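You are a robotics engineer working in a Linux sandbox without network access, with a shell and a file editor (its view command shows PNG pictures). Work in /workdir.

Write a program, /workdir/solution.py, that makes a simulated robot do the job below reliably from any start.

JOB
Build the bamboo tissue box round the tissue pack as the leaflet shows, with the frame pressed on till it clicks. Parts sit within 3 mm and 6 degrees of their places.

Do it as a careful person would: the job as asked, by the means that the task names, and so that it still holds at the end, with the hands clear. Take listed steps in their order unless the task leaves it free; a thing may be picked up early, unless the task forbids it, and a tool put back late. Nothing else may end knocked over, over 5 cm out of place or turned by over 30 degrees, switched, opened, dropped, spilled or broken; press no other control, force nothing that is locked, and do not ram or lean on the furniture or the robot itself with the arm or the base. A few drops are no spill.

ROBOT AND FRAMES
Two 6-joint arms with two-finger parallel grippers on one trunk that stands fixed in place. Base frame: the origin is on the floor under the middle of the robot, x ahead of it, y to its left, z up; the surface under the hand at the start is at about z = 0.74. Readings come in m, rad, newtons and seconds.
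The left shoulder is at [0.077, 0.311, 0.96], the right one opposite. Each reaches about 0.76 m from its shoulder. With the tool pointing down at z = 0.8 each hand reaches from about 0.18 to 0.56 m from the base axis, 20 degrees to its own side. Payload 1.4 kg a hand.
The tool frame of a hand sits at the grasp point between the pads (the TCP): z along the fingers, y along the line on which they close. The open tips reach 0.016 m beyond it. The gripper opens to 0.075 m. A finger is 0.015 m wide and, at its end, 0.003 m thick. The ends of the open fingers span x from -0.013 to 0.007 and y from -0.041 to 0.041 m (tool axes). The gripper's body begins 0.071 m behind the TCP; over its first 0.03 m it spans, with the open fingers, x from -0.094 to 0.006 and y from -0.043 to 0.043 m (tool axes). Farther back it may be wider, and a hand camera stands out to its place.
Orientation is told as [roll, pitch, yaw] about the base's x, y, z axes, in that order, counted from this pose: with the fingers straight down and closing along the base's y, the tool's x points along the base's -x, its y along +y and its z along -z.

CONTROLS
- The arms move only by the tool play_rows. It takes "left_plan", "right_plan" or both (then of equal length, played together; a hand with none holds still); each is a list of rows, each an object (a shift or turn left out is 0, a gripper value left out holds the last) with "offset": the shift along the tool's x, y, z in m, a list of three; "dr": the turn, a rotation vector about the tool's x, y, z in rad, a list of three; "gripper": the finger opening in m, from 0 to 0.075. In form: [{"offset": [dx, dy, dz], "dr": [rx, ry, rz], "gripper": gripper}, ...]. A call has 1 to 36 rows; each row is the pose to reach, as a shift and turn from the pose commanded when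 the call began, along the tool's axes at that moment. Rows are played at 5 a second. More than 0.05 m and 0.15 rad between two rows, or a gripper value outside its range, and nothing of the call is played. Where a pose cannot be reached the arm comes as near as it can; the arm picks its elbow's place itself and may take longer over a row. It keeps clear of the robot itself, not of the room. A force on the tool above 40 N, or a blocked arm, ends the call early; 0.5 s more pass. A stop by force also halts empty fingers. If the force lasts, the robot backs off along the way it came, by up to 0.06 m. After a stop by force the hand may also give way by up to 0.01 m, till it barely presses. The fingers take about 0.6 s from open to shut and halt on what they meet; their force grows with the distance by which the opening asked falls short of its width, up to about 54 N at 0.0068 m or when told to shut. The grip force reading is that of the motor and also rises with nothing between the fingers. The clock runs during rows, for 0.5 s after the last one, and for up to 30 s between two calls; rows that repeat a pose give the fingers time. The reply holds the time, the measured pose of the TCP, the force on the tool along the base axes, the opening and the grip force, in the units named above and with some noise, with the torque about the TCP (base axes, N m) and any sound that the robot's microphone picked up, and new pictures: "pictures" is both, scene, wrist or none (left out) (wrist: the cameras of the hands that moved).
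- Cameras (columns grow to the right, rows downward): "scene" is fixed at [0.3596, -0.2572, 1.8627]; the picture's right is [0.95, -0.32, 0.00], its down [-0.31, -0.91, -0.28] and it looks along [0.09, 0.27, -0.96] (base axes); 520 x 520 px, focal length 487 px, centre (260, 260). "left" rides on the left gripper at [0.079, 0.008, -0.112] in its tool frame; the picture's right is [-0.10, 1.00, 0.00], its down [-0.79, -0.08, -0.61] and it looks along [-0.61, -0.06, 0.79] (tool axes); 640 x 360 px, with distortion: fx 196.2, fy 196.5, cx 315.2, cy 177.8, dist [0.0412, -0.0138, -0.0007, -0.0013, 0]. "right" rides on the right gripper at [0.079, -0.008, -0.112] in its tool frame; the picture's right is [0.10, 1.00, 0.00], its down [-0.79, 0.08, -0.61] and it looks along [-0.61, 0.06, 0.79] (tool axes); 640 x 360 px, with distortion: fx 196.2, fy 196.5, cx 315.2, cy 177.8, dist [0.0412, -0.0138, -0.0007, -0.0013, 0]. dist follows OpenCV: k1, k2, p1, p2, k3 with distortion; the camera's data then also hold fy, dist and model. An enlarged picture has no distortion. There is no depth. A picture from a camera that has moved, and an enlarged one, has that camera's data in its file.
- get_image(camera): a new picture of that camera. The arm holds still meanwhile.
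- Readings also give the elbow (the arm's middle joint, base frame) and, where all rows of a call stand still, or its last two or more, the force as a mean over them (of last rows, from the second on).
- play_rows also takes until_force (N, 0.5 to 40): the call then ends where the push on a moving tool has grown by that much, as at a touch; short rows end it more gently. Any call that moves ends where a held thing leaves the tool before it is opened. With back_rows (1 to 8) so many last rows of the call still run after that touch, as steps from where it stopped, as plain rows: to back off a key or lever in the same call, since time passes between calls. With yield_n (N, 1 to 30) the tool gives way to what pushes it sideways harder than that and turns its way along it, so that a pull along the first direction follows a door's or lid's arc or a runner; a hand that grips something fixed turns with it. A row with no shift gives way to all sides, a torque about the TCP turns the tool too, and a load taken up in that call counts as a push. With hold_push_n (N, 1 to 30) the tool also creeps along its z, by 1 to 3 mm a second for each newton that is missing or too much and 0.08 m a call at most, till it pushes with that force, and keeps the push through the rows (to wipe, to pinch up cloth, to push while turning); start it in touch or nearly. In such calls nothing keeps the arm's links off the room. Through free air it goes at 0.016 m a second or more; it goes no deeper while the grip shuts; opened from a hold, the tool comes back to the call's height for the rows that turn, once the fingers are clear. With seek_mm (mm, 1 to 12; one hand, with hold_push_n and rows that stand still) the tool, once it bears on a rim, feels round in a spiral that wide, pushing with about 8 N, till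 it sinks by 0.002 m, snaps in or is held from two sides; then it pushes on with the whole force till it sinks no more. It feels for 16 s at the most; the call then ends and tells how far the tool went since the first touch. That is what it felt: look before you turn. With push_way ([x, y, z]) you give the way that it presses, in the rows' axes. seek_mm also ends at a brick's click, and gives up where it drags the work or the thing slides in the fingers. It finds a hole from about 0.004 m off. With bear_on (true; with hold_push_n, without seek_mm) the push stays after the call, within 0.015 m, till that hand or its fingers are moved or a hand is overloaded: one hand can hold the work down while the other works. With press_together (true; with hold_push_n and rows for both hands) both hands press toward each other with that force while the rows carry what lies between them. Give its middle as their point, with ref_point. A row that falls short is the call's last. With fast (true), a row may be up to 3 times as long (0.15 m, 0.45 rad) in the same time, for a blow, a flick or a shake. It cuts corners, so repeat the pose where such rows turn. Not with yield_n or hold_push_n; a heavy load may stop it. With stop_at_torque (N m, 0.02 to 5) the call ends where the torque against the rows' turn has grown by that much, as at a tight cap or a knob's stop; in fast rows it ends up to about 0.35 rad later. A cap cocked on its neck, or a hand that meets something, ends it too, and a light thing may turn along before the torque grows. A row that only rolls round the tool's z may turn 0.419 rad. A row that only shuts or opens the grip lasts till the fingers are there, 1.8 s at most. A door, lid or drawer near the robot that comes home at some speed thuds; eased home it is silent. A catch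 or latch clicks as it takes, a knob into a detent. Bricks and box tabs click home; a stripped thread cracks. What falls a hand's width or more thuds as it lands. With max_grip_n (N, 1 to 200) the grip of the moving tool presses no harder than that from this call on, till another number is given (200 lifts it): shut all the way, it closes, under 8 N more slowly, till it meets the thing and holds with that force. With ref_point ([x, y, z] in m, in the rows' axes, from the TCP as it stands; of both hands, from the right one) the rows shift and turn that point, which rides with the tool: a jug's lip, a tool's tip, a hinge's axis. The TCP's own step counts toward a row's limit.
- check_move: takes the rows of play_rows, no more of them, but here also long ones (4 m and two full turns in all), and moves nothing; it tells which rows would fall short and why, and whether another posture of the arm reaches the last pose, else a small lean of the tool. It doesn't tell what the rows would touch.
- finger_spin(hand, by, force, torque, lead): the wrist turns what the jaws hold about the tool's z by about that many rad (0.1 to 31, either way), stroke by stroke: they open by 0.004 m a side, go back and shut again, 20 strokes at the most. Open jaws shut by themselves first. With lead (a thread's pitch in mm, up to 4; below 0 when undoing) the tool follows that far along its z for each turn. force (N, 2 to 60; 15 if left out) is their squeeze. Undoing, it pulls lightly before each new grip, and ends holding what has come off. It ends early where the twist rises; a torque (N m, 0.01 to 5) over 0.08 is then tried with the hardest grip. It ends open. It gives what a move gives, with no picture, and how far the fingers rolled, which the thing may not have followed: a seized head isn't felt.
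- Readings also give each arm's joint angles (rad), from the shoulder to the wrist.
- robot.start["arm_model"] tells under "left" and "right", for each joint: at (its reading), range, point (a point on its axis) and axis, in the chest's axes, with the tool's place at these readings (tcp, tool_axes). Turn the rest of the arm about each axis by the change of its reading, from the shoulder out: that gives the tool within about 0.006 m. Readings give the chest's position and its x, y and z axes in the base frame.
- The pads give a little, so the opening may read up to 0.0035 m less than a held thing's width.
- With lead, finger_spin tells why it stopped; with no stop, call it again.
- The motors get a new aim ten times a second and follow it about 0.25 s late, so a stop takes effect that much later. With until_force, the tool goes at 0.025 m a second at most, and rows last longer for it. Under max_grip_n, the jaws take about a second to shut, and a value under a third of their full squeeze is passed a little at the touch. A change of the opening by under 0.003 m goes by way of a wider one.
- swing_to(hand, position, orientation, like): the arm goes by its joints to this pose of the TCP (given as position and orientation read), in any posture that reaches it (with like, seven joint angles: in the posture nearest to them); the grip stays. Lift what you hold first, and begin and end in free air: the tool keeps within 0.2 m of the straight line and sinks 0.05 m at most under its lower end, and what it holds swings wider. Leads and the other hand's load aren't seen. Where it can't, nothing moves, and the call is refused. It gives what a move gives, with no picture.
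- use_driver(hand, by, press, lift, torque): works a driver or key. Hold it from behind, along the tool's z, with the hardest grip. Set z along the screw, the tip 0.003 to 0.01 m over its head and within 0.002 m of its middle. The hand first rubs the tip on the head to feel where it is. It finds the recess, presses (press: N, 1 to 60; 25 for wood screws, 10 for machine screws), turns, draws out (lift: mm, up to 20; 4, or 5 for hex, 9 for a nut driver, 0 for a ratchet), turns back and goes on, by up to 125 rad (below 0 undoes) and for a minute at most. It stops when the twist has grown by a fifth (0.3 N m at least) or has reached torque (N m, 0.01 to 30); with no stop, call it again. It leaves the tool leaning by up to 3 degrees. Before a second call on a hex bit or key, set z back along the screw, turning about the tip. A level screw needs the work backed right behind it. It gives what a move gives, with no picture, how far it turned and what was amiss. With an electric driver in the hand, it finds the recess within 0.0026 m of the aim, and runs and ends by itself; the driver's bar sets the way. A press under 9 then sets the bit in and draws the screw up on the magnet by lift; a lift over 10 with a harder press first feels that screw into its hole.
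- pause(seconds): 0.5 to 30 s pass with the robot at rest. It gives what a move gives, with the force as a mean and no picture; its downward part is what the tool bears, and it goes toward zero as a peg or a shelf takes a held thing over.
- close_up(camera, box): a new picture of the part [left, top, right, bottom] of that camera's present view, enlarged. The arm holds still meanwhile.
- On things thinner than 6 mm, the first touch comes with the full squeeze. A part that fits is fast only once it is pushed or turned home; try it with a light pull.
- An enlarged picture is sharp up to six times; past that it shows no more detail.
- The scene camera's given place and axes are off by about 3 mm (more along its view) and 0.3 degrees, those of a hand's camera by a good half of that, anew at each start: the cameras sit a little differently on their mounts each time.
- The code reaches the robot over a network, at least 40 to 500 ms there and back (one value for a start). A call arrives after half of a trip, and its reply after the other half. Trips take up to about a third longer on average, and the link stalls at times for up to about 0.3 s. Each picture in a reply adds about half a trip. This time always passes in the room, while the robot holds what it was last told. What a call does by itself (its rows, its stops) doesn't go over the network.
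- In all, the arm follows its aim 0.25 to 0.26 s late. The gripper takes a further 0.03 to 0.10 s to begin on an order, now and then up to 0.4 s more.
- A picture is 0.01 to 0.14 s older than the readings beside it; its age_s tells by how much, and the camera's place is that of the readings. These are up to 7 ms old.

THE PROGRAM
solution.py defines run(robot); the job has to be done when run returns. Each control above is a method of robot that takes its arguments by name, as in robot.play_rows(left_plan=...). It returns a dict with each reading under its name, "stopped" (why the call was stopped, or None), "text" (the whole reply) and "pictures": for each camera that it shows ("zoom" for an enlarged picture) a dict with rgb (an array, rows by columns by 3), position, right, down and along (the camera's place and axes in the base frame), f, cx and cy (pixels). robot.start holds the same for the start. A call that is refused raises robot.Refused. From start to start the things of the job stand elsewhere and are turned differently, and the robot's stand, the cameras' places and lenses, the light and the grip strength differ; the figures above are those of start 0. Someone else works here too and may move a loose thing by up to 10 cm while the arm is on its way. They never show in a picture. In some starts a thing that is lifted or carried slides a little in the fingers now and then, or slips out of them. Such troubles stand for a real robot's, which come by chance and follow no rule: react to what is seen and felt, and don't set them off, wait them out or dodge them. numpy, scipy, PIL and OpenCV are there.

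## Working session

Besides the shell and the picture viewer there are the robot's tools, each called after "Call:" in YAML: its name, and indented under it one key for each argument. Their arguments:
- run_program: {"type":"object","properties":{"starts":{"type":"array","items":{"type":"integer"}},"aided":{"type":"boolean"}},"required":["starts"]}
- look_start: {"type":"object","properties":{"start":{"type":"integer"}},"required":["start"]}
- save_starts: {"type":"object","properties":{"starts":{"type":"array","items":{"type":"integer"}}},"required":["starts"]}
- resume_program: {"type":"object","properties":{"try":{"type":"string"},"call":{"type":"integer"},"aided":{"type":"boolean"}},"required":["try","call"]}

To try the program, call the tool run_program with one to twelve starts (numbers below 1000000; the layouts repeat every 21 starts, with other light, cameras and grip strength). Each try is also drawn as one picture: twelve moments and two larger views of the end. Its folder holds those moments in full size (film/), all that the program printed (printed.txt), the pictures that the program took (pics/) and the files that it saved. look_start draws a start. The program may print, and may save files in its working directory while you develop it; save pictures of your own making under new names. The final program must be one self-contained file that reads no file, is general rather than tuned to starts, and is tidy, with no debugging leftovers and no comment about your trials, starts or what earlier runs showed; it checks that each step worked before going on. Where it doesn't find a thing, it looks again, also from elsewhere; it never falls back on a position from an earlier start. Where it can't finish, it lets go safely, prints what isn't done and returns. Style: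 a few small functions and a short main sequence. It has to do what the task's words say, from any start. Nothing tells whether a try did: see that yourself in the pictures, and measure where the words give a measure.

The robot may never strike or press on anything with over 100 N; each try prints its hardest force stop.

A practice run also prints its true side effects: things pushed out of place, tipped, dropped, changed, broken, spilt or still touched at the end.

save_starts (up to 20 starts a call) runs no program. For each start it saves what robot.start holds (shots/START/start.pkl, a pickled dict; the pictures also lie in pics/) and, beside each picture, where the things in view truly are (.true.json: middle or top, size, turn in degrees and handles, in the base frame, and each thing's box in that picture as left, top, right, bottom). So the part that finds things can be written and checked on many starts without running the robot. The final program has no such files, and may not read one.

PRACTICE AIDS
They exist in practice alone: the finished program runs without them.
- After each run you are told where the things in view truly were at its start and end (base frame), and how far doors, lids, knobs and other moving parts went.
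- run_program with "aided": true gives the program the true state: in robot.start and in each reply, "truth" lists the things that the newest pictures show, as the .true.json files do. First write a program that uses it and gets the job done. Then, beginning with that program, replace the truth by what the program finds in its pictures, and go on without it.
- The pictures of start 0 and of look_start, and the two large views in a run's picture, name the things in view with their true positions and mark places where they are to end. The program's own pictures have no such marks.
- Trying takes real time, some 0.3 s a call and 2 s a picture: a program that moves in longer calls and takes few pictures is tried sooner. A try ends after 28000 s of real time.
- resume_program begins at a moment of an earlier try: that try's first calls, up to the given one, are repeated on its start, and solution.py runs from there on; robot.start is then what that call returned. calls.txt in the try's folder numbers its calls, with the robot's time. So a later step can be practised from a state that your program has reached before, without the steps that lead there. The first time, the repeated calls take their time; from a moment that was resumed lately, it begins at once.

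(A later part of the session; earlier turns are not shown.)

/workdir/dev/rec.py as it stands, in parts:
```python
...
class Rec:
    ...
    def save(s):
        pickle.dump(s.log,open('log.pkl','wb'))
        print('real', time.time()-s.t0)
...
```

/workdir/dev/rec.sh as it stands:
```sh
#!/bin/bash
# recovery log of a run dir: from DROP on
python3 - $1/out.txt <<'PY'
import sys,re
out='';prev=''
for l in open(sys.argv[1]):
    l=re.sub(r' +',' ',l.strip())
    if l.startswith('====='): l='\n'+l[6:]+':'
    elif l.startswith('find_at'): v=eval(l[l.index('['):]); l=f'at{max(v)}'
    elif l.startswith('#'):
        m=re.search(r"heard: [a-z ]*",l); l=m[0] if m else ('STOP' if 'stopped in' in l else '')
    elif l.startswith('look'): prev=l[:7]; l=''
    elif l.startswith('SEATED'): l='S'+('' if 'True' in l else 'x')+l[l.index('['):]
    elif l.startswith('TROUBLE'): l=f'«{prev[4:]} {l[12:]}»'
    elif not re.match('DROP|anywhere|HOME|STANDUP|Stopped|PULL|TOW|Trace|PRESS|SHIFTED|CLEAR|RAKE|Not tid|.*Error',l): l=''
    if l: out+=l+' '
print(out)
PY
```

Call:
run_program:
  starts: [100,101,102,103,104,105,106,107,108,109,110,111]

```text
start 100: the program ran to its end; ended at 1049 s after 485 calls; force stops 0; side effects: none; picture: runs/026_start100/film.png
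truly, at the start (base frame, m): floor board middle [0.581, 0.128, 0.751], turned 157.0 degrees; grooved post middle [0.463, 0.452, 0.794], turned -99.0 degrees; grooved post middle [0.455, 0.398, 0.794], turned -9.0 degrees; grooved post middle [0.447, 0.344, 0.794], turned -9.0 degrees; grooved post middle [0.439, 0.289, 0.794], turned 81.0 degrees; short panel middle [0.463, -0.08, 0.783], turned -91.0 degrees; short panel middle [0.505, -0.081, 0.783], turned -91.0 degrees; long panel middle [0.547, -0.081, 0.783], turned -91.0 degrees; long panel middle [0.589, -0.082, 0.783], turned -91.0 degrees; tissue pack middle [0.415, 0.186, 0.765], turned -85.0 degrees; press plate middle [0.711, 0.362, 0.745], turned 24.0 degrees; slotted lid middle [0.76, 0.052, 0.747], turned 97.0 degrees; box frame middle [0.567, -0.287, 0.746], turned 94.0 degrees; post stand middle [0.451, 0.371, 0.749], turned -99.0 degrees; panel rack middle [0.526, -0.081, 0.75], turned -91.0 degrees
truly, at the end (base frame, m): floor board middle [0.308, -0.003, 0.751], turned 45.0 degrees; grooved post middle [0.229, -0.014, 0.792], turned 135.0 degrees; grooved post middle [0.319, 0.077, 0.792], turned 45.0 degrees; grooved post middle [0.389, 0.008, 0.792], turned -45.0 degrees; grooved post middle [0.298, -0.083, 0.792], turned -135.0 degrees; short panel middle [0.263, -0.047, 0.793], turned 135.0 degrees; short panel middle [0.354, 0.043, 0.793], turned 135.0 degrees; long panel middle [0.344, -0.038, 0.793], turned -135.0 degrees; long panel middle [0.274, 0.032, 0.793], turned -135.0 degrees; tissue pack middle [0.308, -0.004, 0.781], turned 45.0 degrees; press plate middle [0.308, -0.004, 0.811], turned 45.0 degrees; slotted lid middle [0.308, -0.004, 0.844], turned -135.0 degrees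; box frame middle [0.308, -0.003, 0.837], turned 45.0 degrees

start 101: the program ran to its end; ended at 1030 s after 481 calls; force stops 0; side effects: none; picture: runs/026_start101/film.png
truly, at the start (base frame, m): floor board middle [0.619, -0.023, 0.751], turned 118.0 degrees; grooved post middle [0.457, 0.354, 0.794], turned -110.0 degrees; grooved post middle [0.439, 0.302, 0.794], turned -20.0 degrees; grooved post middle [0.42, 0.25, 0.794], turned -20.0 degrees; grooved post middle [0.402, 0.198, 0.794], turned 70.0 degrees; short panel middle [0.451, -0.218, 0.783], turned -94.0 degrees; short panel middle [0.492, -0.221, 0.783], turned -94.0 degrees; long panel middle [0.534, -0.224, 0.783], turned -94.0 degrees; long panel middle [0.576, -0.228, 0.783], turned -94.0 degrees; tissue pack middle [0.565, 0.184, 0.765], turned 135.0 degrees; press plate middle [0.678, 0.44, 0.745], turned -180.0 degrees; slotted lid middle [0.71, 0.16, 0.747], turned 93.0 degrees; box frame middle [0.477, -0.422, 0.746], turned 19.0 degrees; post stand middle [0.429, 0.276, 0.749], turned -110.0 degrees; panel rack middle [0.513, -0.223, 0.75], turned -94.0 degrees
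truly, at the end (base frame, m): floor board middle [0.303, 0.001, 0.751], turned -135.0 degrees; grooved post middle [0.223, -0.009, 0.792], turned 134.0 degrees; grooved post middle [0.314, 0.081, 0.792], turned 45.0 degrees; grooved post middle [0.383, 0.012, 0.792], turned -46.0 degrees; grooved post middle [0.293, -0.079, 0.792], turned -135.0 degrees; short panel middle [0.259, -0.044, 0.793], turned 135.0 degrees; short panel middle [0.349, 0.047, 0.793], turned 135.0 degrees; long panel middle [0.338, -0.033, 0.793], turned 45.0 degrees; long panel middle [0.268, 0.036, 0.793], turned 45.0 degrees; tissue pack middle [0.304, 0.0, 0.781], turned -135.0 degrees; press plate middle [0.304, 0.0, 0.811], turned 45.0 degrees; slotted lid middle [0.304, 0.002, 0.844], turned -135.0 degrees; box frame middle [0.303, 0.001, 0.837], turned 45.0 degrees

start 102: the program ran to its end; ended at 1058 s after 531 calls; force stops 0; side effects: none; picture: runs/026_start102/film.png
truly, at the start (base frame, m): floor board middle [0.46, 0.102, 0.751], turned 74.0 degrees; grooved post middle [0.496, 0.41, 0.794], turned -87.0 degrees; grooved post middle [0.499, 0.355, 0.794], turned 3.0 degrees; grooved post middle [0.502, 0.3, 0.794], turned 3.0 degrees; grooved post middle [0.506, 0.245, 0.794], turned 93.0 degrees; short panel middle [0.452, -0.095, 0.783], turned -90.0 degrees; short panel middle [0.494, -0.095, 0.783], turned -90.0 degrees; long panel middle [0.536, -0.095, 0.783], turned -90.0 degrees; long panel middle [0.578, -0.095, 0.783], turned -90.0 degrees; tissue pack middle [0.683, 0.307, 0.765], turned -19.0 degrees; press plate middle [0.609, 0.494, 0.745], turned 78.0 degrees; slotted lid middle [0.664, 0.147, 0.747], turned 69.0 degrees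; box frame middle [0.582, -0.296, 0.746], turned 143.0 degrees; post stand middle [0.501, 0.327, 0.749], turned -87.0 degrees
truly, at the end (base frame, m): floor board middle [0.307, 0.0, 0.751], turned 45.0 degrees; grooved post middle [0.298, -0.08, 0.792], turned -134.0 degrees; grooved post middle [0.388, 0.012, 0.792], turned -45.0 degrees; grooved post middle [0.317, 0.08, 0.792], turned 45.0 degrees; grooved post middle [0.228, -0.011, 0.792], turned 136.0 degrees; short panel middle [0.264, -0.045, 0.793], turned 136.0 degrees; short panel middle [0.352, 0.046, 0.793], turned 136.0 degrees; long panel middle [0.343, -0.034, 0.793], turned -135.0 degrees; long panel middle [0.273, 0.034, 0.793], turned -135.0 degrees; tissue pack middle [0.309, 0.002, 0.781], turned -135.0 degrees; press plate middle [0.307, -0.001, 0.811], turned -135.0 degrees; slotted lid middle [0.308, 0.001, 0.844], turned 46.0 degrees; box frame middle [0.307, 0.0, 0.837], turned -135.0 degrees

start 103: the program ran to its end; ended at 947 s after 502 calls; force stops 0; side effects: none; picture: runs/026_start103/film.png
truly, at the start (base frame, m): floor board middle [0.613, 0.123, 0.751], turned 107.0 degrees; grooved post middle [0.472, 0.428, 0.794], turned -87.0 degrees; grooved post middle [0.475, 0.373, 0.794], turned 3.0 degrees; grooved post middle [0.478, 0.318, 0.794], turned 3.0 degrees; grooved post middle [0.482, 0.263, 0.794], turned 93.0 degrees; short panel middle [0.47, -0.078, 0.783], turned -93.0 degrees; short panel middle [0.512, -0.08, 0.783], turned -93.0 degrees; long panel middle [0.554, -0.083, 0.783], turned -93.0 degrees; long panel middle [0.596, -0.085, 0.783], turned -93.0 degrees; tissue pack middle [0.455, 0.154, 0.765], turned -134.0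 degrees; press plate middle [0.342, 0.485, 0.745], turned -37.0 degrees; slotted lid middle [0.631, 0.405, 0.747], turned 112.0 degrees; box frame middle [0.44, -0.299, 0.746], turned 38.0 degrees; post stand middle [0.477, 0.345, 0.749], turned -87.0 degrees
truly, at the end (base frame, m): floor board middle [0.307, 0.002, 0.751], turned 45.0 degrees; grooved post middle [0.317, 0.082, 0.792], turned 45.0 degrees; grooved post middle [0.297, -0.078, 0.792], turned -135.0 degrees; grooved post middle [0.387, 0.013, 0.792], turned -45.0 degrees; grooved post middle [0.227, -0.009, 0.792], turned 135.0 degrees; short panel middle [0.352, 0.048, 0.793], turned -45.0 degrees; short panel middle [0.262, -0.043, 0.793], turned -45.0 degrees; long panel middle [0.272, 0.037, 0.793], turned -135.0 degrees; long panel middle [0.341, -0.032, 0.793], turned -135.0 degrees; tissue pack middle [0.307, 0.003, 0.781], turned 45.0 degrees; press plate middle [0.307, 0.003, 0.811], turned -135.0 degrees; slotted lid middle [0.306, 0.002, 0.844], turned 45.0 degrees; box frame middle [0.307, 0.002, 0.837], turned 45.0 degrees

start 104: the program ran to its end; ended at 339 s after 130 calls; force stops 0; side effects: none; picture: runs/026_start104/film.png
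truly, at the start (base frame, m): floor board middle [0.555, 0.115, 0.751], turned 175.0 degrees; grooved post middle [0.414, 0.321, 0.794], turned -97.0 degrees; grooved post middle [0.407, 0.266, 0.794], turned -7.0 degrees; grooved post middle [0.4, 0.212, 0.794], turned -7.0 degrees; grooved post middle [0.393, 0.157, 0.794], turned 83.0 degrees; short panel middle [0.464, -0.118, 0.783], turned -95.0 degrees; short panel middle [0.506, -0.122, 0.783], turned -95.0 degrees; long panel middle [0.548, -0.125, 0.783], turned -95.0 degrees; long panel middle [0.59, -0.129, 0.783], turned -95.0 degrees; tissue pack middle [0.694, -0.008, 0.765], turned -1.0 degrees; press plate middle [0.591, 0.352, 0.745], turned -179.0 degrees; slotted lid middle [0.761, 0.178, 0.747], turned -89.0 degrees; box frame middle [0.477, -0.349, 0.746], turned 21.0 degrees; post stand middle [0.403, 0.239, 0.749], turned -97.0 degrees; panel rack middle [0.527, -0.124, 0.75], turned -95.0 degrees
truly, at the end (base frame, m): floor board middle [0.304, -0.004, 0.751], turned -135.0 degrees; grooved post middle [0.414, 0.321, 0.794], turned -97.0 degrees; grooved post middle [0.407, 0.266, 0.794], turned -7.0 degrees; grooved post middle [0.4, 0.212, 0.794], turned -7.0 degrees; grooved post middle [0.393, 0.157, 0.794], turned 83.0 degrees; short panel middle [0.464, -0.118, 0.783], turned -95.0 degrees; short panel middle [0.506, -0.122, 0.783], turned -95.0 degrees; long panel middle [0.548, -0.125, 0.783], turned -95.0 degrees; long panel middle [0.59, -0.129, 0.783], turned -95.0 degrees; tissue pack middle [0.508, 0.198, 0.765], turned 60.0 degrees; press plate middle [0.591, 0.352, 0.745], turned -179.0 degrees; slotted lid middle [0.761, 0.178, 0.747], turned -89.0 degrees; box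 frame middle [0.477, -0.349, 0.746], turned 21.0 degrees

start 105: the program ran to its end; ended at 1155 s after 461 calls; force stops 0; side effects: none; picture: runs/026_start105/film.png
truly, at the start (base frame, m): floor board middle [0.537, 0.045, 0.751], turned 155.0 degrees; grooved post middle [0.408, 0.348, 0.794], turned -77.0 degrees; grooved post middle [0.421, 0.294, 0.794], turned 13.0 degrees; grooved post middle [0.434, 0.241, 0.794], turned 13.0 degrees; grooved post middle [0.446, 0.187, 0.794], turned 103.0 degrees; short panel middle [0.464, -0.153, 0.783], turned -115.0 degrees; short panel middle [0.503, -0.17, 0.783], turned -115.0 degrees; long panel middle [0.541, -0.188, 0.783], turned -115.0 degrees; long panel middle [0.579, -0.205, 0.783], turned -115.0 degrees; tissue pack middle [0.717, 0.124, 0.765], turned 113.0 degrees; press plate middle [0.554, 0.342, 0.745], turned -4.0 degrees; slotted lid middle [0.758, -0.108, 0.747], turned 142.0 degrees; box frame middle [0.564, -0.369, 0.746], turned 174.0 degrees; post stand middle [0.427, 0.268, 0.749], turned -77.0 degrees
truly, at the end (base frame, m): floor board middle [0.296, -0.004, 0.751], turned 45.0 degrees; grooved post middle [0.285, -0.084, 0.792], turned -135.0 degrees; grooved post middle [0.376, 0.007, 0.792], turned -46.0 degrees; grooved post middle [0.306, 0.076, 0.792], turned 45.0 degrees; grooved post middle [0.216, -0.015, 0.792], turned 134.0 degrees; short panel middle [0.251, -0.05, 0.793], turned 135.0 degrees; short panel middle [0.341, 0.042, 0.793], turned 135.0 degrees; long panel middle [0.33, -0.038, 0.793], turned -134.0 degrees; long panel middle [0.262, 0.03, 0.793], turned -135.0 degrees; tissue pack middle [0.296, -0.004, 0.781], turned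 -135.0 degrees; press plate middle [0.296, -0.005, 0.811], turned -135.0 degrees; slotted lid middle [0.296, -0.003, 0.844], turned -134.0 degrees; box frame middle [0.296, -0.004, 0.837], turned -135.0 degrees

start 106: the program ran to its end; ended at 1059 s after 522 calls; force stops 0; side effects: none; picture: runs/026_start106/film.png
truly, at the start (base frame, m): floor board middle [0.604, -0.033, 0.751], turned 111.0 degrees; grooved post middle [0.478, 0.292, 0.794], turned -102.0 degrees; grooved post middle [0.466, 0.238, 0.794], turned -12.0 degrees; grooved post middle [0.455, 0.184, 0.794], turned -12.0 degrees; grooved post middle [0.443, 0.13, 0.794], turned 78.0 degrees; short panel middle [0.412, -0.225, 0.783], turned -88.0 degrees; short panel middle [0.454, -0.224, 0.783], turned -88.0 degrees; long panel middle [0.496, -0.222, 0.783], turned -88.0 degrees; long panel middle [0.538, -0.22, 0.783], turned -88.0 degrees; tissue pack middle [0.737, -0.093, 0.765], turned 89.0 degrees; press plate middle [0.749, 0.349, 0.745], turned -169.0 degrees; slotted lid middle [0.708, 0.226, 0.747], turned 93.0 degrees; box frame middle [0.583, -0.405, 0.746], turned -85.0 degrees; panel rack middle [0.475, -0.223, 0.75], turned -88.0 degrees; post stand middle [0.461, 0.211, 0.749], turned -102.0 degrees
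truly, at the end (base frame, m): floor board middle [0.298, 0.001, 0.751], turned -135.0 degrees; grooved post middle [0.219, -0.009, 0.792], turned 135.0 degrees; grooved post middle [0.309, 0.081, 0.792], turned 45.0 degrees; grooved post middle [0.378, 0.012, 0.792], turned -45.0 degrees; grooved post middle [0.288, -0.079, 0.792], turned -136.0 degrees; short panel middle [0.254, -0.044, 0.793], turned 135.0 degrees; short panel middle [0.344, 0.047, 0.793], turned 135.0 degrees; long panel middle [0.334, -0.033, 0.793], turned 45.0 degrees; long panel middle [0.264, 0.036, 0.793], turned 45.0 degrees; tissue pack middle [0.297, 0.0, 0.781], turned 45.0 degrees; press plate middle [0.298, 0.002, 0.811], turned -135.0 degrees; slotted lid middle [0.299, 0.001, 0.844], turned -135.0 degrees; box frame middle [0.298, 0.001, 0.837], turned -135.0 degrees

start 107: the program ran to its end; ended at 1143 s after 496 calls; force stops 0; side effects: none; picture: runs/026_start107/film.png
truly, at the start (base frame, m): floor board middle [0.474, -0.057, 0.751], turned 163.0 degrees; grooved post middle [0.599, 0.261, 0.794], turned -126.0 degrees; grooved post middle [0.567, 0.217, 0.794], turned -36.0 degrees; grooved post middle [0.534, 0.172, 0.794], turned -36.0 degrees; grooved post middle [0.502, 0.127, 0.794], turned 54.0 degrees; short panel middle [0.401, -0.255, 0.783], turned -76.0 degrees; short panel middle [0.441, -0.245, 0.783], turned -76.0 degrees; long panel middle [0.482, -0.235, 0.783], turned -76.0 degrees; long panel middle [0.523, -0.225, 0.783], turned -76.0 degrees; tissue pack middle [0.678, -0.143, 0.765], turned 47.0 degrees; press plate middle [0.711, 0.251, 0.745], turned 101.0 degrees; slotted lid middle [0.759, 0.066, 0.747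], turned -88.0 degrees; box frame middle [0.575, -0.442, 0.746], turned -40.0 degrees; panel rack middle [0.462, -0.24, 0.75], turned -76.0 degrees; post stand middle [0.55, 0.194, 0.749], turned -126.0 degrees
truly, at the end (base frame, m): floor board middle [0.308, 0.001, 0.751], turned -135.0 degrees; grooved post middle [0.228, -0.009, 0.792], turned 135.0 degrees; grooved post middle [0.319, 0.081, 0.792], turned 45.0 degrees; grooved post middle [0.297, -0.079, 0.792], turned -135.0 degrees; short panel middle [0.263, -0.044, 0.793], turned 135.0 degrees; short panel middle [0.353, 0.046, 0.793], turned 135.0 degrees; long panel middle [0.343, -0.033, 0.793], turned 45.0 degrees; long panel middle [0.274, 0.036, 0.793], turned 45.0 degrees; tissue pack middle [0.307, 0.002, 0.781], turned 45.0 degrees; press plate middle [0.308, 0.003, 0.811], turned -135.0 degrees; slotted lid middle [0.308, 0.002, 0.844], turned 45.0 degrees; box frame middle [0.308, 0.001, 0.837], turned 45.0 degrees

start 108: the program ran to its end; ended at 987 s after 485 calls; force stops 0; side effects: none; picture: runs/026_start108/film.png
truly, at the start (base frame, m): floor board middle [0.401, 0.035, 0.751], turned 2.0 degrees; grooved post middle [0.443, 0.337, 0.794], turned -124.0 degrees; grooved post middle [0.413, 0.291, 0.794], turned -34.0 degrees; grooved post middle [0.382, 0.245, 0.794], turned -34.0 degrees; grooved post middle [0.352, 0.199, 0.794], turned 56.0 degrees; short panel middle [0.476, -0.187, 0.783], turned -98.0 degrees; short panel middle [0.517, -0.193, 0.783], turned -98.0 degrees; long panel middle [0.559, -0.199, 0.783], turned -98.0 degrees; long panel middle [0.6, -0.205, 0.783], turned -98.0 degrees; tissue pack middle [0.615, 0.457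, 0.765], turned 98.0 degrees; press plate middle [0.586, 0.324, 0.745], turned 4.0 degrees; slotted lid middle [0.694, 0.028, 0.747], turned -40.0 degrees; box frame middle [0.527, -0.429, 0.746], turned 5.0 degrees; post stand middle [0.397, 0.268, 0.749], turned -124.0 degrees; panel rack middle [0.538, -0.196, 0.75], turned -98.0 degrees
truly, at the end (base frame, m): floor board middle [0.304, -0.006, 0.751], turned 45.0 degrees; grooved post middle [0.385, 0.004, 0.792], turned -45.0 degrees; grooved post middle [0.315, 0.074, 0.792], turned 45.0 degrees; grooved post middle [0.294, -0.086, 0.792], turned -135.0 degrees; short panel middle [0.259, -0.051, 0.793], turned 135.0 degrees; short panel middle [0.35, 0.039, 0.793], turned 136.0 degrees; long panel middle [0.339, -0.04, 0.793], turned -135.0 degrees; long panel middle [0.27, 0.029, 0.793], turned 45.0 degrees; tissue pack middle [0.305, -0.007, 0.781], turned -135.0 degrees; press plate middle [0.304, -0.007, 0.811], turned 45.0 degrees; slotted lid middle [0.303, -0.007, 0.844], turned 45.0 degrees; box frame middle [0.304, -0.006, 0.837], turned 45.0 degrees

start 109: the program ran to its end; ended at 941 s after 467 calls; force stops 0; side effects: none; picture: runs/026_start109/film.png
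truly, at the start (base frame, m): floor board middle [0.432, 0.122, 0.751], turned -53.0 degrees; grooved post middle [0.524, 0.435, 0.794], turned -84.0 degrees; grooved post middle [0.53, 0.38, 0.794], turned 6.0 degrees; grooved post middle [0.536, 0.325, 0.794], turned 6.0 degrees; grooved post middle [0.542, 0.271, 0.794], turned 96.0 degrees; short panel middle [0.558, -0.085, 0.783], turned -115.0 degrees; short panel middle [0.596, -0.103, 0.783], turned -115.0 degrees; long panel middle [0.634, -0.121, 0.783], turned -115.0 degrees; long panel middle [0.672, -0.138, 0.783], turned -115.0 degrees; tissue pack middle [0.394, 0.316, 0.765], turned -4.0 degrees; press plate middle [0.709, 0.483, 0.745], turned 139.0 degrees; slotted lid middle [0.631, 0.074, 0.747], turned -107.0 degrees; box frame middle [0.504, -0.316, 0.746], turned -98.0 degrees; post stand middle [0.533, 0.353, 0.749], turned -84.0 degrees
truly, at the end (base frame, m): floor board middle [0.294, -0.002, 0.751], turned 45.0 degrees; grooved post middle [0.284, -0.082, 0.792], turned -135.0 degrees; grooved post middle [0.374, 0.01, 0.792], turned -45.0 degrees; grooved post middle [0.304, 0.078, 0.792], turned 45.0 degrees; grooved post middle [0.214, -0.013, 0.792], turned 135.0 degrees; short panel middle [0.249, -0.047, 0.793], turned -44.0 degrees; short panel middle [0.338, 0.044, 0.793], turned -44.0 degrees; long panel middle [0.329, -0.035, 0.793], turned -134.0 degrees; long panel middle [0.557, -0.085, 0.783], turned -115.0 degrees; tissue pack middle [0.293, -0.002, 0.781], turned 45.0 degrees; press plate middle [0.293, -0.002, 0.811], turned -134.0 degrees; slotted lid middle [0.631, 0.074, 0.747], turned -107.0 degrees; box frame middle [0.504, -0.316, 0.746], turned -98.0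 degrees

start 110: the program ran to its end; ended at 1072 s after 548 calls; force stops 0; side effects: none; picture: runs/026_start110/film.png
truly, at the start (base frame, m): floor board middle [0.478, 0.133, 0.751], turned -118.0 degrees; grooved post middle [0.356, 0.436, 0.794], turned -65.0 degrees; grooved post middle [0.379, 0.386, 0.794], turned 25.0 degrees; grooved post middle [0.403, 0.336, 0.794], turned 25.0 degrees; grooved post middle [0.426, 0.286, 0.794], turned 115.0 degrees; short panel middle [0.515, -0.116, 0.783], turned -81.0 degrees; short panel middle [0.556, -0.11, 0.783], turned -81.0 degrees; long panel middle [0.598, -0.103, 0.783], turned -81.0 degrees; long panel middle [0.639, -0.097, 0.783], turned -81.0 degrees; tissue pack middle [0.634, 0.312, 0.765], turned -115.0 degrees; press plate middle [0.527, 0.406, 0.745], turned -102.0 degrees; slotted lid middle [0.664, 0.164, 0.747], turned 84.0 degrees; box frame middle [0.546, -0.289, 0.746], turned 7.0 degrees; post stand middle [0.391, 0.361, 0.749], turned -65.0 degrees; panel rack middle [0.577, -0.106, 0.75], turned -81.0 degrees
truly, at the end (base frame, m): floor board middle [0.307, -0.002, 0.751], turned -135.0 degrees; grooved post middle [0.296, -0.082, 0.792], turned -135.0 degrees; grooved post middle [0.387, 0.008, 0.792], turned -45.0 degrees; grooved post middle [0.318, 0.078, 0.792], turned 45.0 degrees; grooved post middle [0.227, -0.012, 0.792], turned 135.0 degrees; short panel middle [0.261, -0.046, 0.793], turned -45.0 degrees; short panel middle [0.352, 0.043, 0.793], turned 135.0 degrees; long panel middle [0.341, -0.037, 0.793], turned 45.0 degrees; long panel middle [0.273, 0.033, 0.793], turned 45.0 degrees; tissue pack middle [0.307, -0.003,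 0.781], turned -135.0 degrees; press plate middle [0.307, -0.003, 0.811], turned -135.0 degrees; slotted lid middle [0.306, -0.002, 0.844], turned 45.0 degrees; box frame middle [0.307, -0.002, 0.837], turned 45.0 degrees

start 111: the program ran to its end; ended at 852 s after 440 calls; force stops 0; side effects: none; picture: runs/026_start111/film.png
truly, at the start (base frame, m): floor board middle [0.368, -0.034, 0.751], turned -152.0 degrees; grooved post middle [0.444, 0.27, 0.794], turned -103.0 degrees; grooved post middle [0.431, 0.217, 0.794], turned -13.0 degrees; grooved post middle [0.419, 0.163, 0.794], turned -13.0 degrees; grooved post middle [0.406, 0.11, 0.794], turned 77.0 degrees; short panel middle [0.412, -0.275, 0.783], turned -76.0 degrees; short panel middle [0.453, -0.265, 0.783], turned -76.0 degrees; long panel middle [0.493, -0.255, 0.783], turned -76.0 degrees; long panel middle [0.534, -0.245, 0.783], turned -76.0 degrees; tissue pack middle [0.645, 0.097, 0.765], turned 43.0 degrees; press plate middle [0.604, 0.245, 0.745], turned -12.0 degrees; slotted lid middle [0.623, -0.041, 0.747], turned -22.0 degrees; box frame middle [0.423, -0.499, 0.746], turned -74.0 degrees; post stand middle [0.425, 0.19, 0.749], turned -103.0 degrees; panel rack middle [0.473, -0.26, 0.75], turned -76.0 degrees
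truly, at the end (base frame, m): floor board middle [0.305, 0.002, 0.751], turned -135.0 degrees; grooved post middle [0.226, -0.009, 0.792], turned 135.0 degrees; grooved post middle [0.316, 0.082, 0.792], turned 46.0 degrees; grooved post middle [0.385, 0.013, 0.792], turned -45.0 degrees; grooved post middle [0.295, -0.077, 0.792], turned -135.0 degrees; short panel middle [0.261, -0.043, 0.793], turned 136.0 degrees; short panel middle [0.351, 0.048, 0.793], turned 136.0 degrees; long panel middle [0.341, -0.032, 0.793], turned 45.0 degrees; long panel middle [0.271, 0.036, 0.793], turned 45.0 degrees; tissue pack middle [0.307, 0.003, 0.781], turned 45.0 degrees; press plate middle [0.306, 0.002, 0.811], turned 45.0 degrees; slotted lid middle [0.306, 0.002, 0.844], turned 46.0 degrees; box frame middle [0.305, 0.002, 0.837], turned 45.0 degrees
```

```bash
cd /workdir; for s in 100 101 102 103 104 105 106 107 108 109 110 111; do echo "## $s"; dev/rec.sh runs/026_start$s | tr '\n' ' ' | sed 's/ S\[[^]]*\]//g' | cut -c1-900; echo; tail -1 runs/026_start$s/out.txt; done
```

```text
## 100
STOP  pack:  post: RAKE lid (array([-95.63, 25.62, 0. ]), 0.8)  post:  post:  post:  plate: STOP STOP  short:  short:  long:  long: TOW right [-52. -30. 0. 0. 0. 0.]  frame: heard: snap  lid: TOW back right [50. 26.1 0. 0. 0. 0. ]  

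real 1528 cpu 207
## 101
STOP STOP STOP  pack:  post:  post:  post:  post:  plate:  short:  short:  long:  long:  frame: heard: snap  lid:  

real 1503 cpu 182
## 102
heard: thud «013 board slipped out» at(0.06, 25) anywhere board 99.1 0.83 [453.67 102.47 742.44] True anywhere board 53.2 0.29 [464.71 84.74 740.97] True anywhere board 41.8 0.26 [434.9 92.56 743.97] True anywhere board 36.6 0.29 [472.27 113.02 739.94] True anywhere board 33.3 0.06 [473.01 118.64 747.06] True STOP STOP  pack:  post:  post:  post:  post:  plate:  short:  short:  long:  long:  frame: PRESS 0 0.0495 heard: snap  lid: STOP STOP SHIFTED lid «102 lid is not where it was»  lid:  

real 1575 cpu 222
## 103
 pack:  post:  post:  post:  post:  plate:  short:  short:  long:  long: TOW right [-52. -30. 0. 0. 0. 0.]  frame: heard: snap  lid: TOW back right [46.4 24.8 -0. 0. 0. 0. ]  

real 1464 cpu 213
## 104
STOP STOP  pack: «017 pack is not where it was»  pack: «023 pack is not where it was»  pack: «024 pack is not where it was»  pack: «025 pack is not where it was» Stopped, as the pack is not where it was. Not done: fit the pack, fit post 1 of 4, fit post 2 of 4, fit post 3 of 4, fit post 4 of 4, fit the plate, fit short 1 of 2, fit short 2 of 2, fit long 1 of 2, fit long 2 of 2, fit the frame, press the frame home, fit the lid.  

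real 474 cpu 72
## 105
 pack: PULL left [-99. 0. 0.] 1.02  post: RAKE lid None  post: RAKE lid None  post: RAKE lid None  post: RAKE lid None  plate: «055 fingers did not close on the plate»  plate:  short:  short:  long:  long:  frame: heard: snap  lid: PULL right [-49.5 -85.74 0. ] 1.02 PULL right [-47. -81.41 0. ] 0.8  

real 1718 cpu 341
## 106
STOP STOP STOP STOP  pack: PULL right [-19.15 -71.48 0. ] 0.92 PULL right [-62.23 62.23 0. ] 1.02 PULL right [-99. 0. 0.] 1.02 PULL right [-94. 0. 0.] 0.75  post:  post:  post:  post:  plate:  short:  short:  long:  long:  frame: heard: snap  lid:  

real 1627 cpu 278
## 107
STOP STOP  pack: STOP  post: RAKE lid (array([-85.74, -49.5 , 0. ]), 0.8)  post:  post:  post:  plate: PULL left [-48.08 48.08 0. ] 0.75 PULL left [-19.15 71.48 0. ] 0.55 PULL left [-85. 22.78 0. ] 0.55  short:  short:  long:  long:  frame: heard: snap  lid:  

real 1681 cpu 266
## 108
STOP STOP  pack: PULL left [-94. 0. 0.] 0.75  post: RAKE lid (array([-81.41, 47. , 0. ]), 1.02)  post:  post:  post:  plate:  short:  short:  long:  long: TOW right [-58. 15.5 0. 0. 0. 0. ]  frame: heard: snap  lid: TOW back right [ 52.7 -13.5 0. 0. 0. 0. ]  

real 1501 cpu 209
## 109
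STOP STOP  pack:  post:  post:  post:  post:  plate: PULL left [-94. 0. 0.] 0.8 STOP STOP  short:  short:  long:  long: «091 long does not go in»  long: «091 long has fallen over and cannot be set up»  long: «091 long has fallen over and cannot be set up»  long: «091 long has fallen over and cannot be set up»  long: «091 long has fallen over and cannot be set up» Stopped, as the long has fallen over and cannot be set up. Not done: fit long 2 of 2, fit the frame, press the frame home, fit the lid.  

real 1480 cpu 212
## 110
STOP «013 board slipped out» at(0.42, 29) anywhere board 117.3 0.91 [475.4 136.27 735.82] True STOP STOP  pack:  post:  post:  post:  post:  plate:  short:  short:  long: TOW right [-101.4 -27.2 0. 0. 0. 0. ]  long:  frame: heard: snap  lid: TOW back right [96.2 28.3 0. 0. 0. 0. ]  

real 1595 cpu 239
## 111
«007 ound no way there; nothing moved» «009 ound no way there; nothing moved» STOP STOP  pack: «019 pack is not where it was»  pack:  post:  post:  post:  post:  plate:  short:  short:  long:  long:  frame: SHIFTED frame «081 frame is not where it was»  frame: heard: snap  lid:  

real 1359 cpu 194
```

```bash
cd /workdir; grep -n "" runs/026_start104/out.txt | sed -n '/===== pack/,$p' | cut -c1-230 | head -120
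```

```text
75:===== pack
76:PLAN pack ('left', 1.86, array([-24.32,   0.  ,  36.36]), 0.95) ('left', 1.39, array([-41.32,   0.  ,  36.36]), 0.95)
77:    #83 t197.7 play_ l n4  [0.3008, -0.014, 0.8948] F [-0.1, -0.1, -0.9] gap 0.0751 0.1 
78:    #84 t203.4 play_ l n25  [0.6562, -0.0081, 0.901] F [2.9, -0.9, -0.6] gap 0.0708 0.0 
79:    #85 t204.3 swing l n0  [0.6553, -0.0088, 0.9028] F [7.5, -5.1, 0.3] gap 0.0708 0.0 
80:   wide pack 0.29 0.29 -1.4 [-3.  -2.   0.8 -0.  -0.7 -0.2]
81:  look017 l tool [-1.   1.4 -1.5  0.1  0.7 -0. ] | pack 0.29/54 [-0.4 -0.3 -0.  -0.   0.   0.1]
82:TROUBLE the pack is not where it was
83:    #88 t214.6 play_ l n36  [0.2192, 0.6774, 0.9523] F [2.4, 4.5, 1.1] gap 0.0708 0.1 
84:    #89 t217.5 play_ l n11  [0.0089, 0.5867, 0.9683] F [-0.3, 0.8, -0.4] gap 0.0708 0.1 
85:still frame 0.96 [ 0.8  1.   0.  -0.  -0.  -0. ]
86:still lid 0.94 [-0.1  0.3  0.  -0.  -0.  -0.1]
87:still stand 0.84 [ 1.  -1.   0.  -0.  -0.   0.2]
88:still rack 0.95 [0.8 0.1 0.  0.  0.  0.2]
89:still board 0.92 [0.6 0.3 0.  0.  0.  0.1]
90:still plate 0.94 [-0.8 -0.2  0.   0.  -0.   0.1]
91:still pack 0.7 [-1.  -0.1  0.   0.  -0.   0.2]
92:search pack [0.7  0.29 0.42] [0.96]
93:SURVEY missing [] []
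94:===== pack
95:PLAN pack ('left', 1.84, array([-24.32,   0.  ,  36.36]), 0.95) ('right', 1.36, array([-41.32,   0.  ,  36.36]), 0.95)
96:    #92 t233.1 play_ r n36  [0.6789, -0.1955, 0.918] F [-1.1, 0.1, 0.9] gap 0.0709 0.1 
97:    #93 t236.0 play_ r n11  [0.6509, 0.0011, 0.9114] F [2.0, 1.4, 0.4] gap 0.0709 0.0 
98:  look018 r tool [-1.   0.1 -1.9 -0.2  0.5  0.2] | pack 0.96/54 [-0.1 -0.4  0.   0.  -0.  -0. ]
99:    #96 t240.3 play_ r n8  [0.651, 0.0014, 0.8276] F [1.3, 0.7, 0.0] gap 0.0709 0.1 
100:   wide pack 0.49 0.49 -0.0 [ 0.1 -0.7 -0.9  0.4 -0.1  0.1]
101:  look019 r tool [ 0.6  0.5 -0.4  0.1  0.1 -0. ] | pack 0.49/57 [-0.4  0.1  0.  -0.   0.  -0.2]
102:    #99 t243.8 play_ r n2  [0.6508, 0.0017, 0.8179] F [-3.3, -2.2, -0.1] gap 0.0709 0.1 
103:    #100 t245.7 play_ r n6 {'until_force': 12} [0.6515, 0.0016, 0.7929] F [-6.2, -4.1, 1.8] gap 0.0709 0.2 
104:   at [ 0.5 -0.4 -2.5 -0.1  0.3  0. ] pack 0
105:    #101 t247.3 play_ r n1 {'max_grip_n': 20} [0.6518, 0.002, 0.7927] F [-5.2, -4.0, 1.8] gap 0.0573 20.0 
106:    #102 t248.4 play_ r n2  [0.6504, 0.0006, 0.797] F [0.4, 1.0, -1.2] gap 0.0573 20.3 
107:   wide pack 0.45 0.5 4.2 [-3.  -0.  -2.1 -0.  -2.5  0. ]
108:  look020 r tool [-0.8 -0.4 -1.5 -0.1 -0.   0.1] | pack 0.45/25 [-0.  -0.   1.1  0.   0.3 -0. ]
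109:    #105 t255.7 play_ r n23  [0.4779, 0.1725, 0.8081] F [0.5, -0.8, 0.8] gap 0.0573 20.4 
110:   wide pack 0.3 0.28 0.2 [-0.8 -0.2  1.4  0.  -0.9 -0. ]
111:  look021 r tool [ 3.8  2.  -0.1 -0.5 -1.1 -0.4] | pack 0.30/27 [-0.   0.   0.3 -0.1  0.1 -0. ]
112:    #108 t259.5 play_ r n5 {'until_force': 8} [0.4842, 0.177, 0.7952] F [-2.9, -2.5, 2.0] gap 0.0573 20.2 
113:    #109 t260.6 play_ r n1  [0.4838, 0.1766, 0.7948] F [-1.7, -0.3, 1.6] gap 0.0716 0.0 
114:    #110 t262.2 play_ r n4  [0.4844, 0.1761, 0.8232] F [-0.9, 0.0, -0.7] gap 0.0716 0.1 
115:  look022 r tool [ 0.7  1.8 -1.1 -0.7 -0.3 -0.2] | pack 0.65/57 [ 1.1  0.9  0.  -0.  -0.   0. ]
116:PLAN pack ('left', 0.0, array([ 0. ,  0. , 37.6]), 0.0) None
117:    #113 t272.9 play_ r n36  [0.495, -0.522, 0.9285] F [3.9, -1.2, -0.2] gap 0.0716 0.0 
118:    #114 t277.6 play_ r n20  [-0.0108, -0.592, 0.9742] F [-0.4, -2.4, 1.0] gap 0.0716 0.1 
119:    #115 t284.4 play_ l n30  [0.509, 0.1969, 0.8973] F [1.4, 0.5, 0.7] gap 0.0708 0.0 
120:   wide pack 0.27 0.27 0.2 [-1.4 -0.9  2.2  0.3 -0.1 -0.3]
121:  look023 l tool [-0.2 -1.   2.2  0.1  0.3  0.1] | pack 0.27/94 [ 0.4 -0.1  0.  -0.  -0.   0.3]
122:TROUBLE the pack is not where it was
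123:    #118 t293.8 play_ l n30  [0.0089, 0.5868, 0.9711] F [0.7, -1.7, -0.6] gap 0.0708 0.1 
124:still frame 0.96 [ 0.8  1.   0.  -0.  -0.  -0. ]
125:still lid 0.94 [-1.3 -0.7  0.   0.   0.   0.1]
126:still stand 0.85 [ 1.6 -0.3  0.  -0.  -0.   0.1]
127:still rack 0.95 [0.9 1.  0.  0.  0.  0.5]
128:still board 0.92 [0.7 0.3 0.  0.  0.  0.1]
129:still plate 0.94 [-0.8 -0.2  0.   0.  -0.   0.1]
130:still pack 0.71 [0.1 0.1 0.  0.  0.  0.3]
131:search pack [0.71 0.28 0.4 ] [0.85]
132:SURVEY missing [] []
133:===== pack
134:PLAN pack ('left', 0.0, array([ 0. ,  0. , 37.6]), 0.0) None
135:    #121 t307.2 play_ l n30  [0.5101, 0.1991, 0.9011] F [-3.1, 0.4, -0.2] gap 0.0708 0.0 
136:   wide pack 0.43 0.43 0.1 [-1.1  0.1  2.5  0.3 -0.1 -0. ]
137:  look024 l tool [ 0.1 -1.   2.5  0.1  0.3  0.2] | pack 0.43/94 [-0.2  0.2  0.  -0.   0.   0.2]
138:TROUBLE the pack is not where it was
139:    #124 t316.6 play_ l n30  [0.0091, 0.5872, 0.9702] F [-0.2, 1.5, 0.8] gap 0.0708 0.1 
140:still frame 0.96 [ 0.8  1.   0.  -0.  -0.  -0. ]
141:still lid 0.94 [-1.3 -0.7  0.   0.   0.   0.1]
142:still stand 0.85 [ 1.6 -0.3  0.  -0.  -0.   0.1]
143:still rack 0.95 [0.9 1.  0.  0.  0.  0.5]
144:still board 0.92 [0.7 0.3 0.  0.  0.  0. ]
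145:still plate 0.94 [-0.9 -0.2  0.   0.  -0.   0.1]
146:still pack 0.71 [-0.5  0.5  0.   0.  -0.   0.2]
147:search pack [0.71 0.28 0.39] [0.85]
148:SURVEY missing [] []
149:===== pack
150:PLAN pack ('left', 0.0, array([ 0. ,  0. , 37.6]), 0.0) None
151:    #127 t330.1 play_ l n30  [0.5099, 0.1976, 0.8982] F [-2.8, 0.3, -0.1] gap 0.0708 0.0 
152:   wide pack 0.32 0.32 0.1 [-0.9  0.   2.4  0.3 -0.  -0. ]
153:  look025 l tool [ 0.1 -0.9  2.4  0.1  0.3  0.2] | pack 0.32/94 [-0.2  0.2 -0.  -0.  -0.   0.2]
154:TROUBLE the pack is not where it was
155:Stopped, as the pack is not where it was. Not done: fit the pack, fit post 1 of 4, fit post 2 of 4, fit post 3 of 4, fit post 4 of 4, fit the plate, fit short 1 of 2, fit short 2 of 2, fit long 1 of 2, fit long 2 of 2, fit the
156:    #130 t339.3 play_ l n30  [0.0094, 0.586, 0.9703] F [-0.1, 1.6, -0.3] gap 0.0708 0.0 
157:real 474 cpu 72
```

```bash
cd /workdir; python3 - <<'EOF'
from PIL import Image
import numpy as np
fs=['runs/026_start104/look023.jpg','runs/026_start104/look017.jpg','runs/026_start104/look019.jpg','runs/026_start111/look019.jpg']
ims=[np.array(Image.open(f).resize((800,450))) for f in fs]
Image.fromarray(np.vstack([np.hstack(ims[:2]),np.hstack(ims[2:])])).save('/tmp/a.jpg',quality=88)
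EOF
grep -n "" runs/026_start109/out.txt | tail -90 | cut -c1-250 | head -75
```

```text
482:    #424 t870.2 play_ r n1  [0.5492, -0.1058, 0.8371] F [-1.2, -0.8, -0.4] gap 0.0029 55.2 
483:   tried [-0.3 -0.4 -0. ] grip [ 2.  -0.2 -0.3 -0.2  0.  -0.2]
484:    #425 t871.4 play_ r n2  [0.55, -0.1067, 0.8303] F [-0.4, -0.3, 1.3] gap 0.0029 54.8 
485:   down 8 top 11.6 off [ 0.3  0.3 -0. ] [ 0.3  0.7 11.6 -0.1 -0.1  0.1] [-0.4 -0.3  1.3]
486:    #426 t872.7 play_ r n3  [0.5495, -0.1064, 0.8381] F [-0.3, -0.2, -1.4] gap 0.0029 55.2 
487:    #427 t873.6 play_ r n1  [0.5495, -0.1064, 0.8381] F [0.4, -0.9, -1.0] gap 0.0029 54.8 
488:    #428 t874.7 play_ r n1  [0.5488, -0.1062, 0.8361] F [-1.3, 1.0, 0.9] gap 0.0029 54.7 
489:   tried [ 0.3 -0.5  0. ] grip [ 2.  -0.2 -0.3 -0.2  0.  -0.2]
490:    #429 t875.8 play_ r n2  [0.5491, -0.1049, 0.8322] F [-2.2, -0.8, 2.1] gap 0.0029 55.0 
491:   down 8 top 14.0 off [ 0.3  0.3 -0. ] [-1.5 -0.4 13.7  0.3  0.3  0.2] [-2.2 -0.8  2.1]
492:    #430 t877.2 play_ r n3  [0.5479, -0.1051, 0.8386] F [0.0, 0.4, -1.9] gap 0.0029 55.0 
493:    #431 t878.1 play_ r n1  [0.5479, -0.105, 0.8385] F [0.3, -0.8, -1.2] gap 0.0029 54.9 
494:    #432 t879.1 play_ r n1  [0.5484, -0.1058, 0.8379] F [-1.4, -0.1, 0.8] gap 0.0029 55.4 
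495:   tried [-0.1 -0.9  0. ] grip [ 2.  -0.2 -0.3 -0.2  0.  -0.2]
496:    #433 t880.2 play_ r n2  [0.5501, -0.1055, 0.8316] F [1.1, -0.2, 1.0] gap 0.0029 54.9 
497:   down 8 top 13.4 off [ 0.3  0.3 -0. ] [-1.4  0.7 13.1  0.2  0.3  0.1] [ 1.1 -0.2  1. ]
498:    #434 t881.6 play_ r n3  [0.5485, -0.1059, 0.8376] F [-0.1, 0.8, -1.4] gap 0.0029 54.8 
499:    #435 t882.5 play_ r n1  [0.5484, -0.1053, 0.8378] F [-0.4, 0.5, -1.4] gap 0.0029 54.9 
500:   wide long 0.9 0.92 2.1 [-0.6 -0.3  2.6 -0.1 -0.4 -0.2]
501:  look091 r tool [-0.2  0.2  0.2 -0.  -0.   0. ] | rack 0.93/193 [ 0. -0.  0.  0.  0. -0.] | long 0.90/31 [ 0.4  0.1  0.2  0.  -0.2  0.3]
502:    #438 t886.1 play_ r n1  [0.548, -0.1059, 0.8368] F [-3.6, -1.6, 0.5] gap 0.0029 55.2 
503:   tried [ 0.3 -1.4  0.1] grip [ 2.1 -0.3 -0.4 -0.1  0.  -0.3]
504:    #439 t887.3 play_ r n2  [0.5501, -0.1058, 0.832] F [-0.8, -0.1, 1.9] gap 0.0029 56.1 
505:   down 8 top 14.0 off [ 0.3  0.3 -0. ] [-1.2  0.8 13.6  0.3  0.3  0. ] [-0.8 -0.1  1.9]
506:    #440 t888.6 play_ r n3  [0.5495, -0.1059, 0.8377] F [-0.7, 0.1, -1.7] gap 0.0029 55.0 
507:    #441 t889.5 play_ r n1  [0.5492, -0.105, 0.8379] F [-0.3, -0.2, -1.3] gap 0.0029 54.5 
508:    #442 t890.5 play_ r n1  [0.5487, -0.1064, 0.8365] F [1.3, 0.4, 0.3] gap 0.0029 54.7 
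509:   tried [ 0.3 -0.6  0.1] grip [ 2.1 -0.3 -0.4 -0.1  0.  -0.3]
510:    #443 t891.7 play_ r n2  [0.5497, -0.106, 0.8324] F [0.0, -0.4, 0.9] gap 0.0029 54.7 
511:   down 8 top 14.2 off [ 0.3  0.3 -0. ] [-0.7  0.6 14.   0.4  0.2 -0.1] [ 0.  -0.4  0.9]
512:    #444 t893.0 play_ r n3  [0.5485, -0.1073, 0.8381] F [-3.6, 0.2, -0.6] gap 0.0029 54.8 
513:    #445 t893.9 play_ r n1  [0.5487, -0.1062, 0.8388] F [-0.9, 0.1, -1.6] gap 0.0029 55.0 
514:    #446 t894.9 play_ r n1  [0.549, -0.1061, 0.8374] F [-1.2, -0.6, -0.4] gap 0.0029 54.9 
515:   tried [-0.1 -0.6  0. ] grip [ 2.1 -0.3 -0.4 -0.1  0.  -0.3]
516:    #447 t896.1 play_ r n2  [0.55, -0.1056, 0.8319] F [0.2, 0.3, 2.2] gap 0.0029 55.0 
517:   down 8 top 13.9 off [ 0.3  0.3 -0. ] [-1.4  0.6 13.6  0.3  0.4  0.1] [0.2 0.3 2.2]
518:    #448 t897.4 play_ r n3  [0.5487, -0.1063, 0.8391] F [1.1, -0.9, -0.9] gap 0.0029 54.6 
519:TROUBLE the long does not go in
520:    #449 t903.5 play_ r n26  [0.2823, -0.4682, 0.9353] F [-0.5, 0.3, 1.0] gap 0.0029 54.6 
521:still frame 0.96 [-0.3 -0.2  0.  -0.   0.  -0.1]
522:still lid 0.94 [ 0.4  0.   0.   0.   0.  -0.3]
523:still stand 0.95 [ 0.4  2.9  0.   0.   0.  -0.2]
524:still rack 0.95 [-0.  -0.6  0.  -0.   0.  -0.1]
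525:still board 0.94 [-0.4 -1.   0.   0.  -0.  -0. ]
526:SURVEY missing [] []
527:===== long
528:TROUBLE the long has fallen over and cannot be set up
529:still frame 0.96 [-0.4 -0.2  0.  -0.   0.  -0. ]
530:still lid 0.94 [ 0.4  0.   0.   0.   0.  -0.3]
531:still stand 0.95 [ 0.4  2.9  0.   0.   0.  -0.2]
532:still rack 0.95 [-0.  -0.5  0.  -0.   0.  -0.1]
533:still board 0.94 [-0.4 -1.   0.   0.  -0.  -0. ]
534:SURVEY missing [] []
535:===== long
536:TROUBLE the long has fallen over and cannot be set up
537:still frame 0.96 [-0.4 -0.2  0.  -0.   0.  -0.1]
538:still lid 0.94 [ 0.4  0.   0.   0.   0.  -0.3]
539:still stand 0.95 [ 0.4  2.9  0.   0.   0.  -0.2]
540:still rack 0.95 [-0.  -0.5  0.  -0.   0.  -0.1]
541:still board 0.94 [-0.4 -1.   0.   0.  -0.  -0. ]
542:SURVEY missing [] []
543:===== long
544:TROUBLE the long has fallen over and cannot be set up
545:still frame 0.96 [-0.3 -0.2  0.  -0.   0.  -0.1]
546:still lid 0.94 [ 0.4  0.   0.   0.   0.  -0.3]
547:still stand 0.95 [ 0.4  2.9  0.   0.   0.  -0.2]
548:still rack 0.95 [-0.  -0.5  0.  -0.   0.  -0.1]
549:still board 0.94 [-0.4 -1.   0.   0.  -0.  -0. ]
550:SURVEY missing [] []
551:===== long
552:TROUBLE the long has fallen over and cannot be set up
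553:Stopped, as the long has fallen over and cannot be set up. Not done: fit long 2 of 2, fit the frame, press the frame home, fit the lid.
554:    #454 t917.9 play_ r n26  [0.5479, -0.1039, 0.8602] F [0.4, 0.3, 0.7] gap 0.0029 55.1 
555:   wide long 0.87 0.88 -0.7 [ 0.2 -0.9  1.1  0.3  0.8 -0.3]
556:  look092 r tool [-0.6  0.5  0.3  0.  -0.   0.2] | rack 0.97/166 [ 0.2 -0.4  0.   0.  -0.  -0.1] | long 0.87/34 [ 1.  -0.1  0.3 -0.1 -0.4 -0.1]
```

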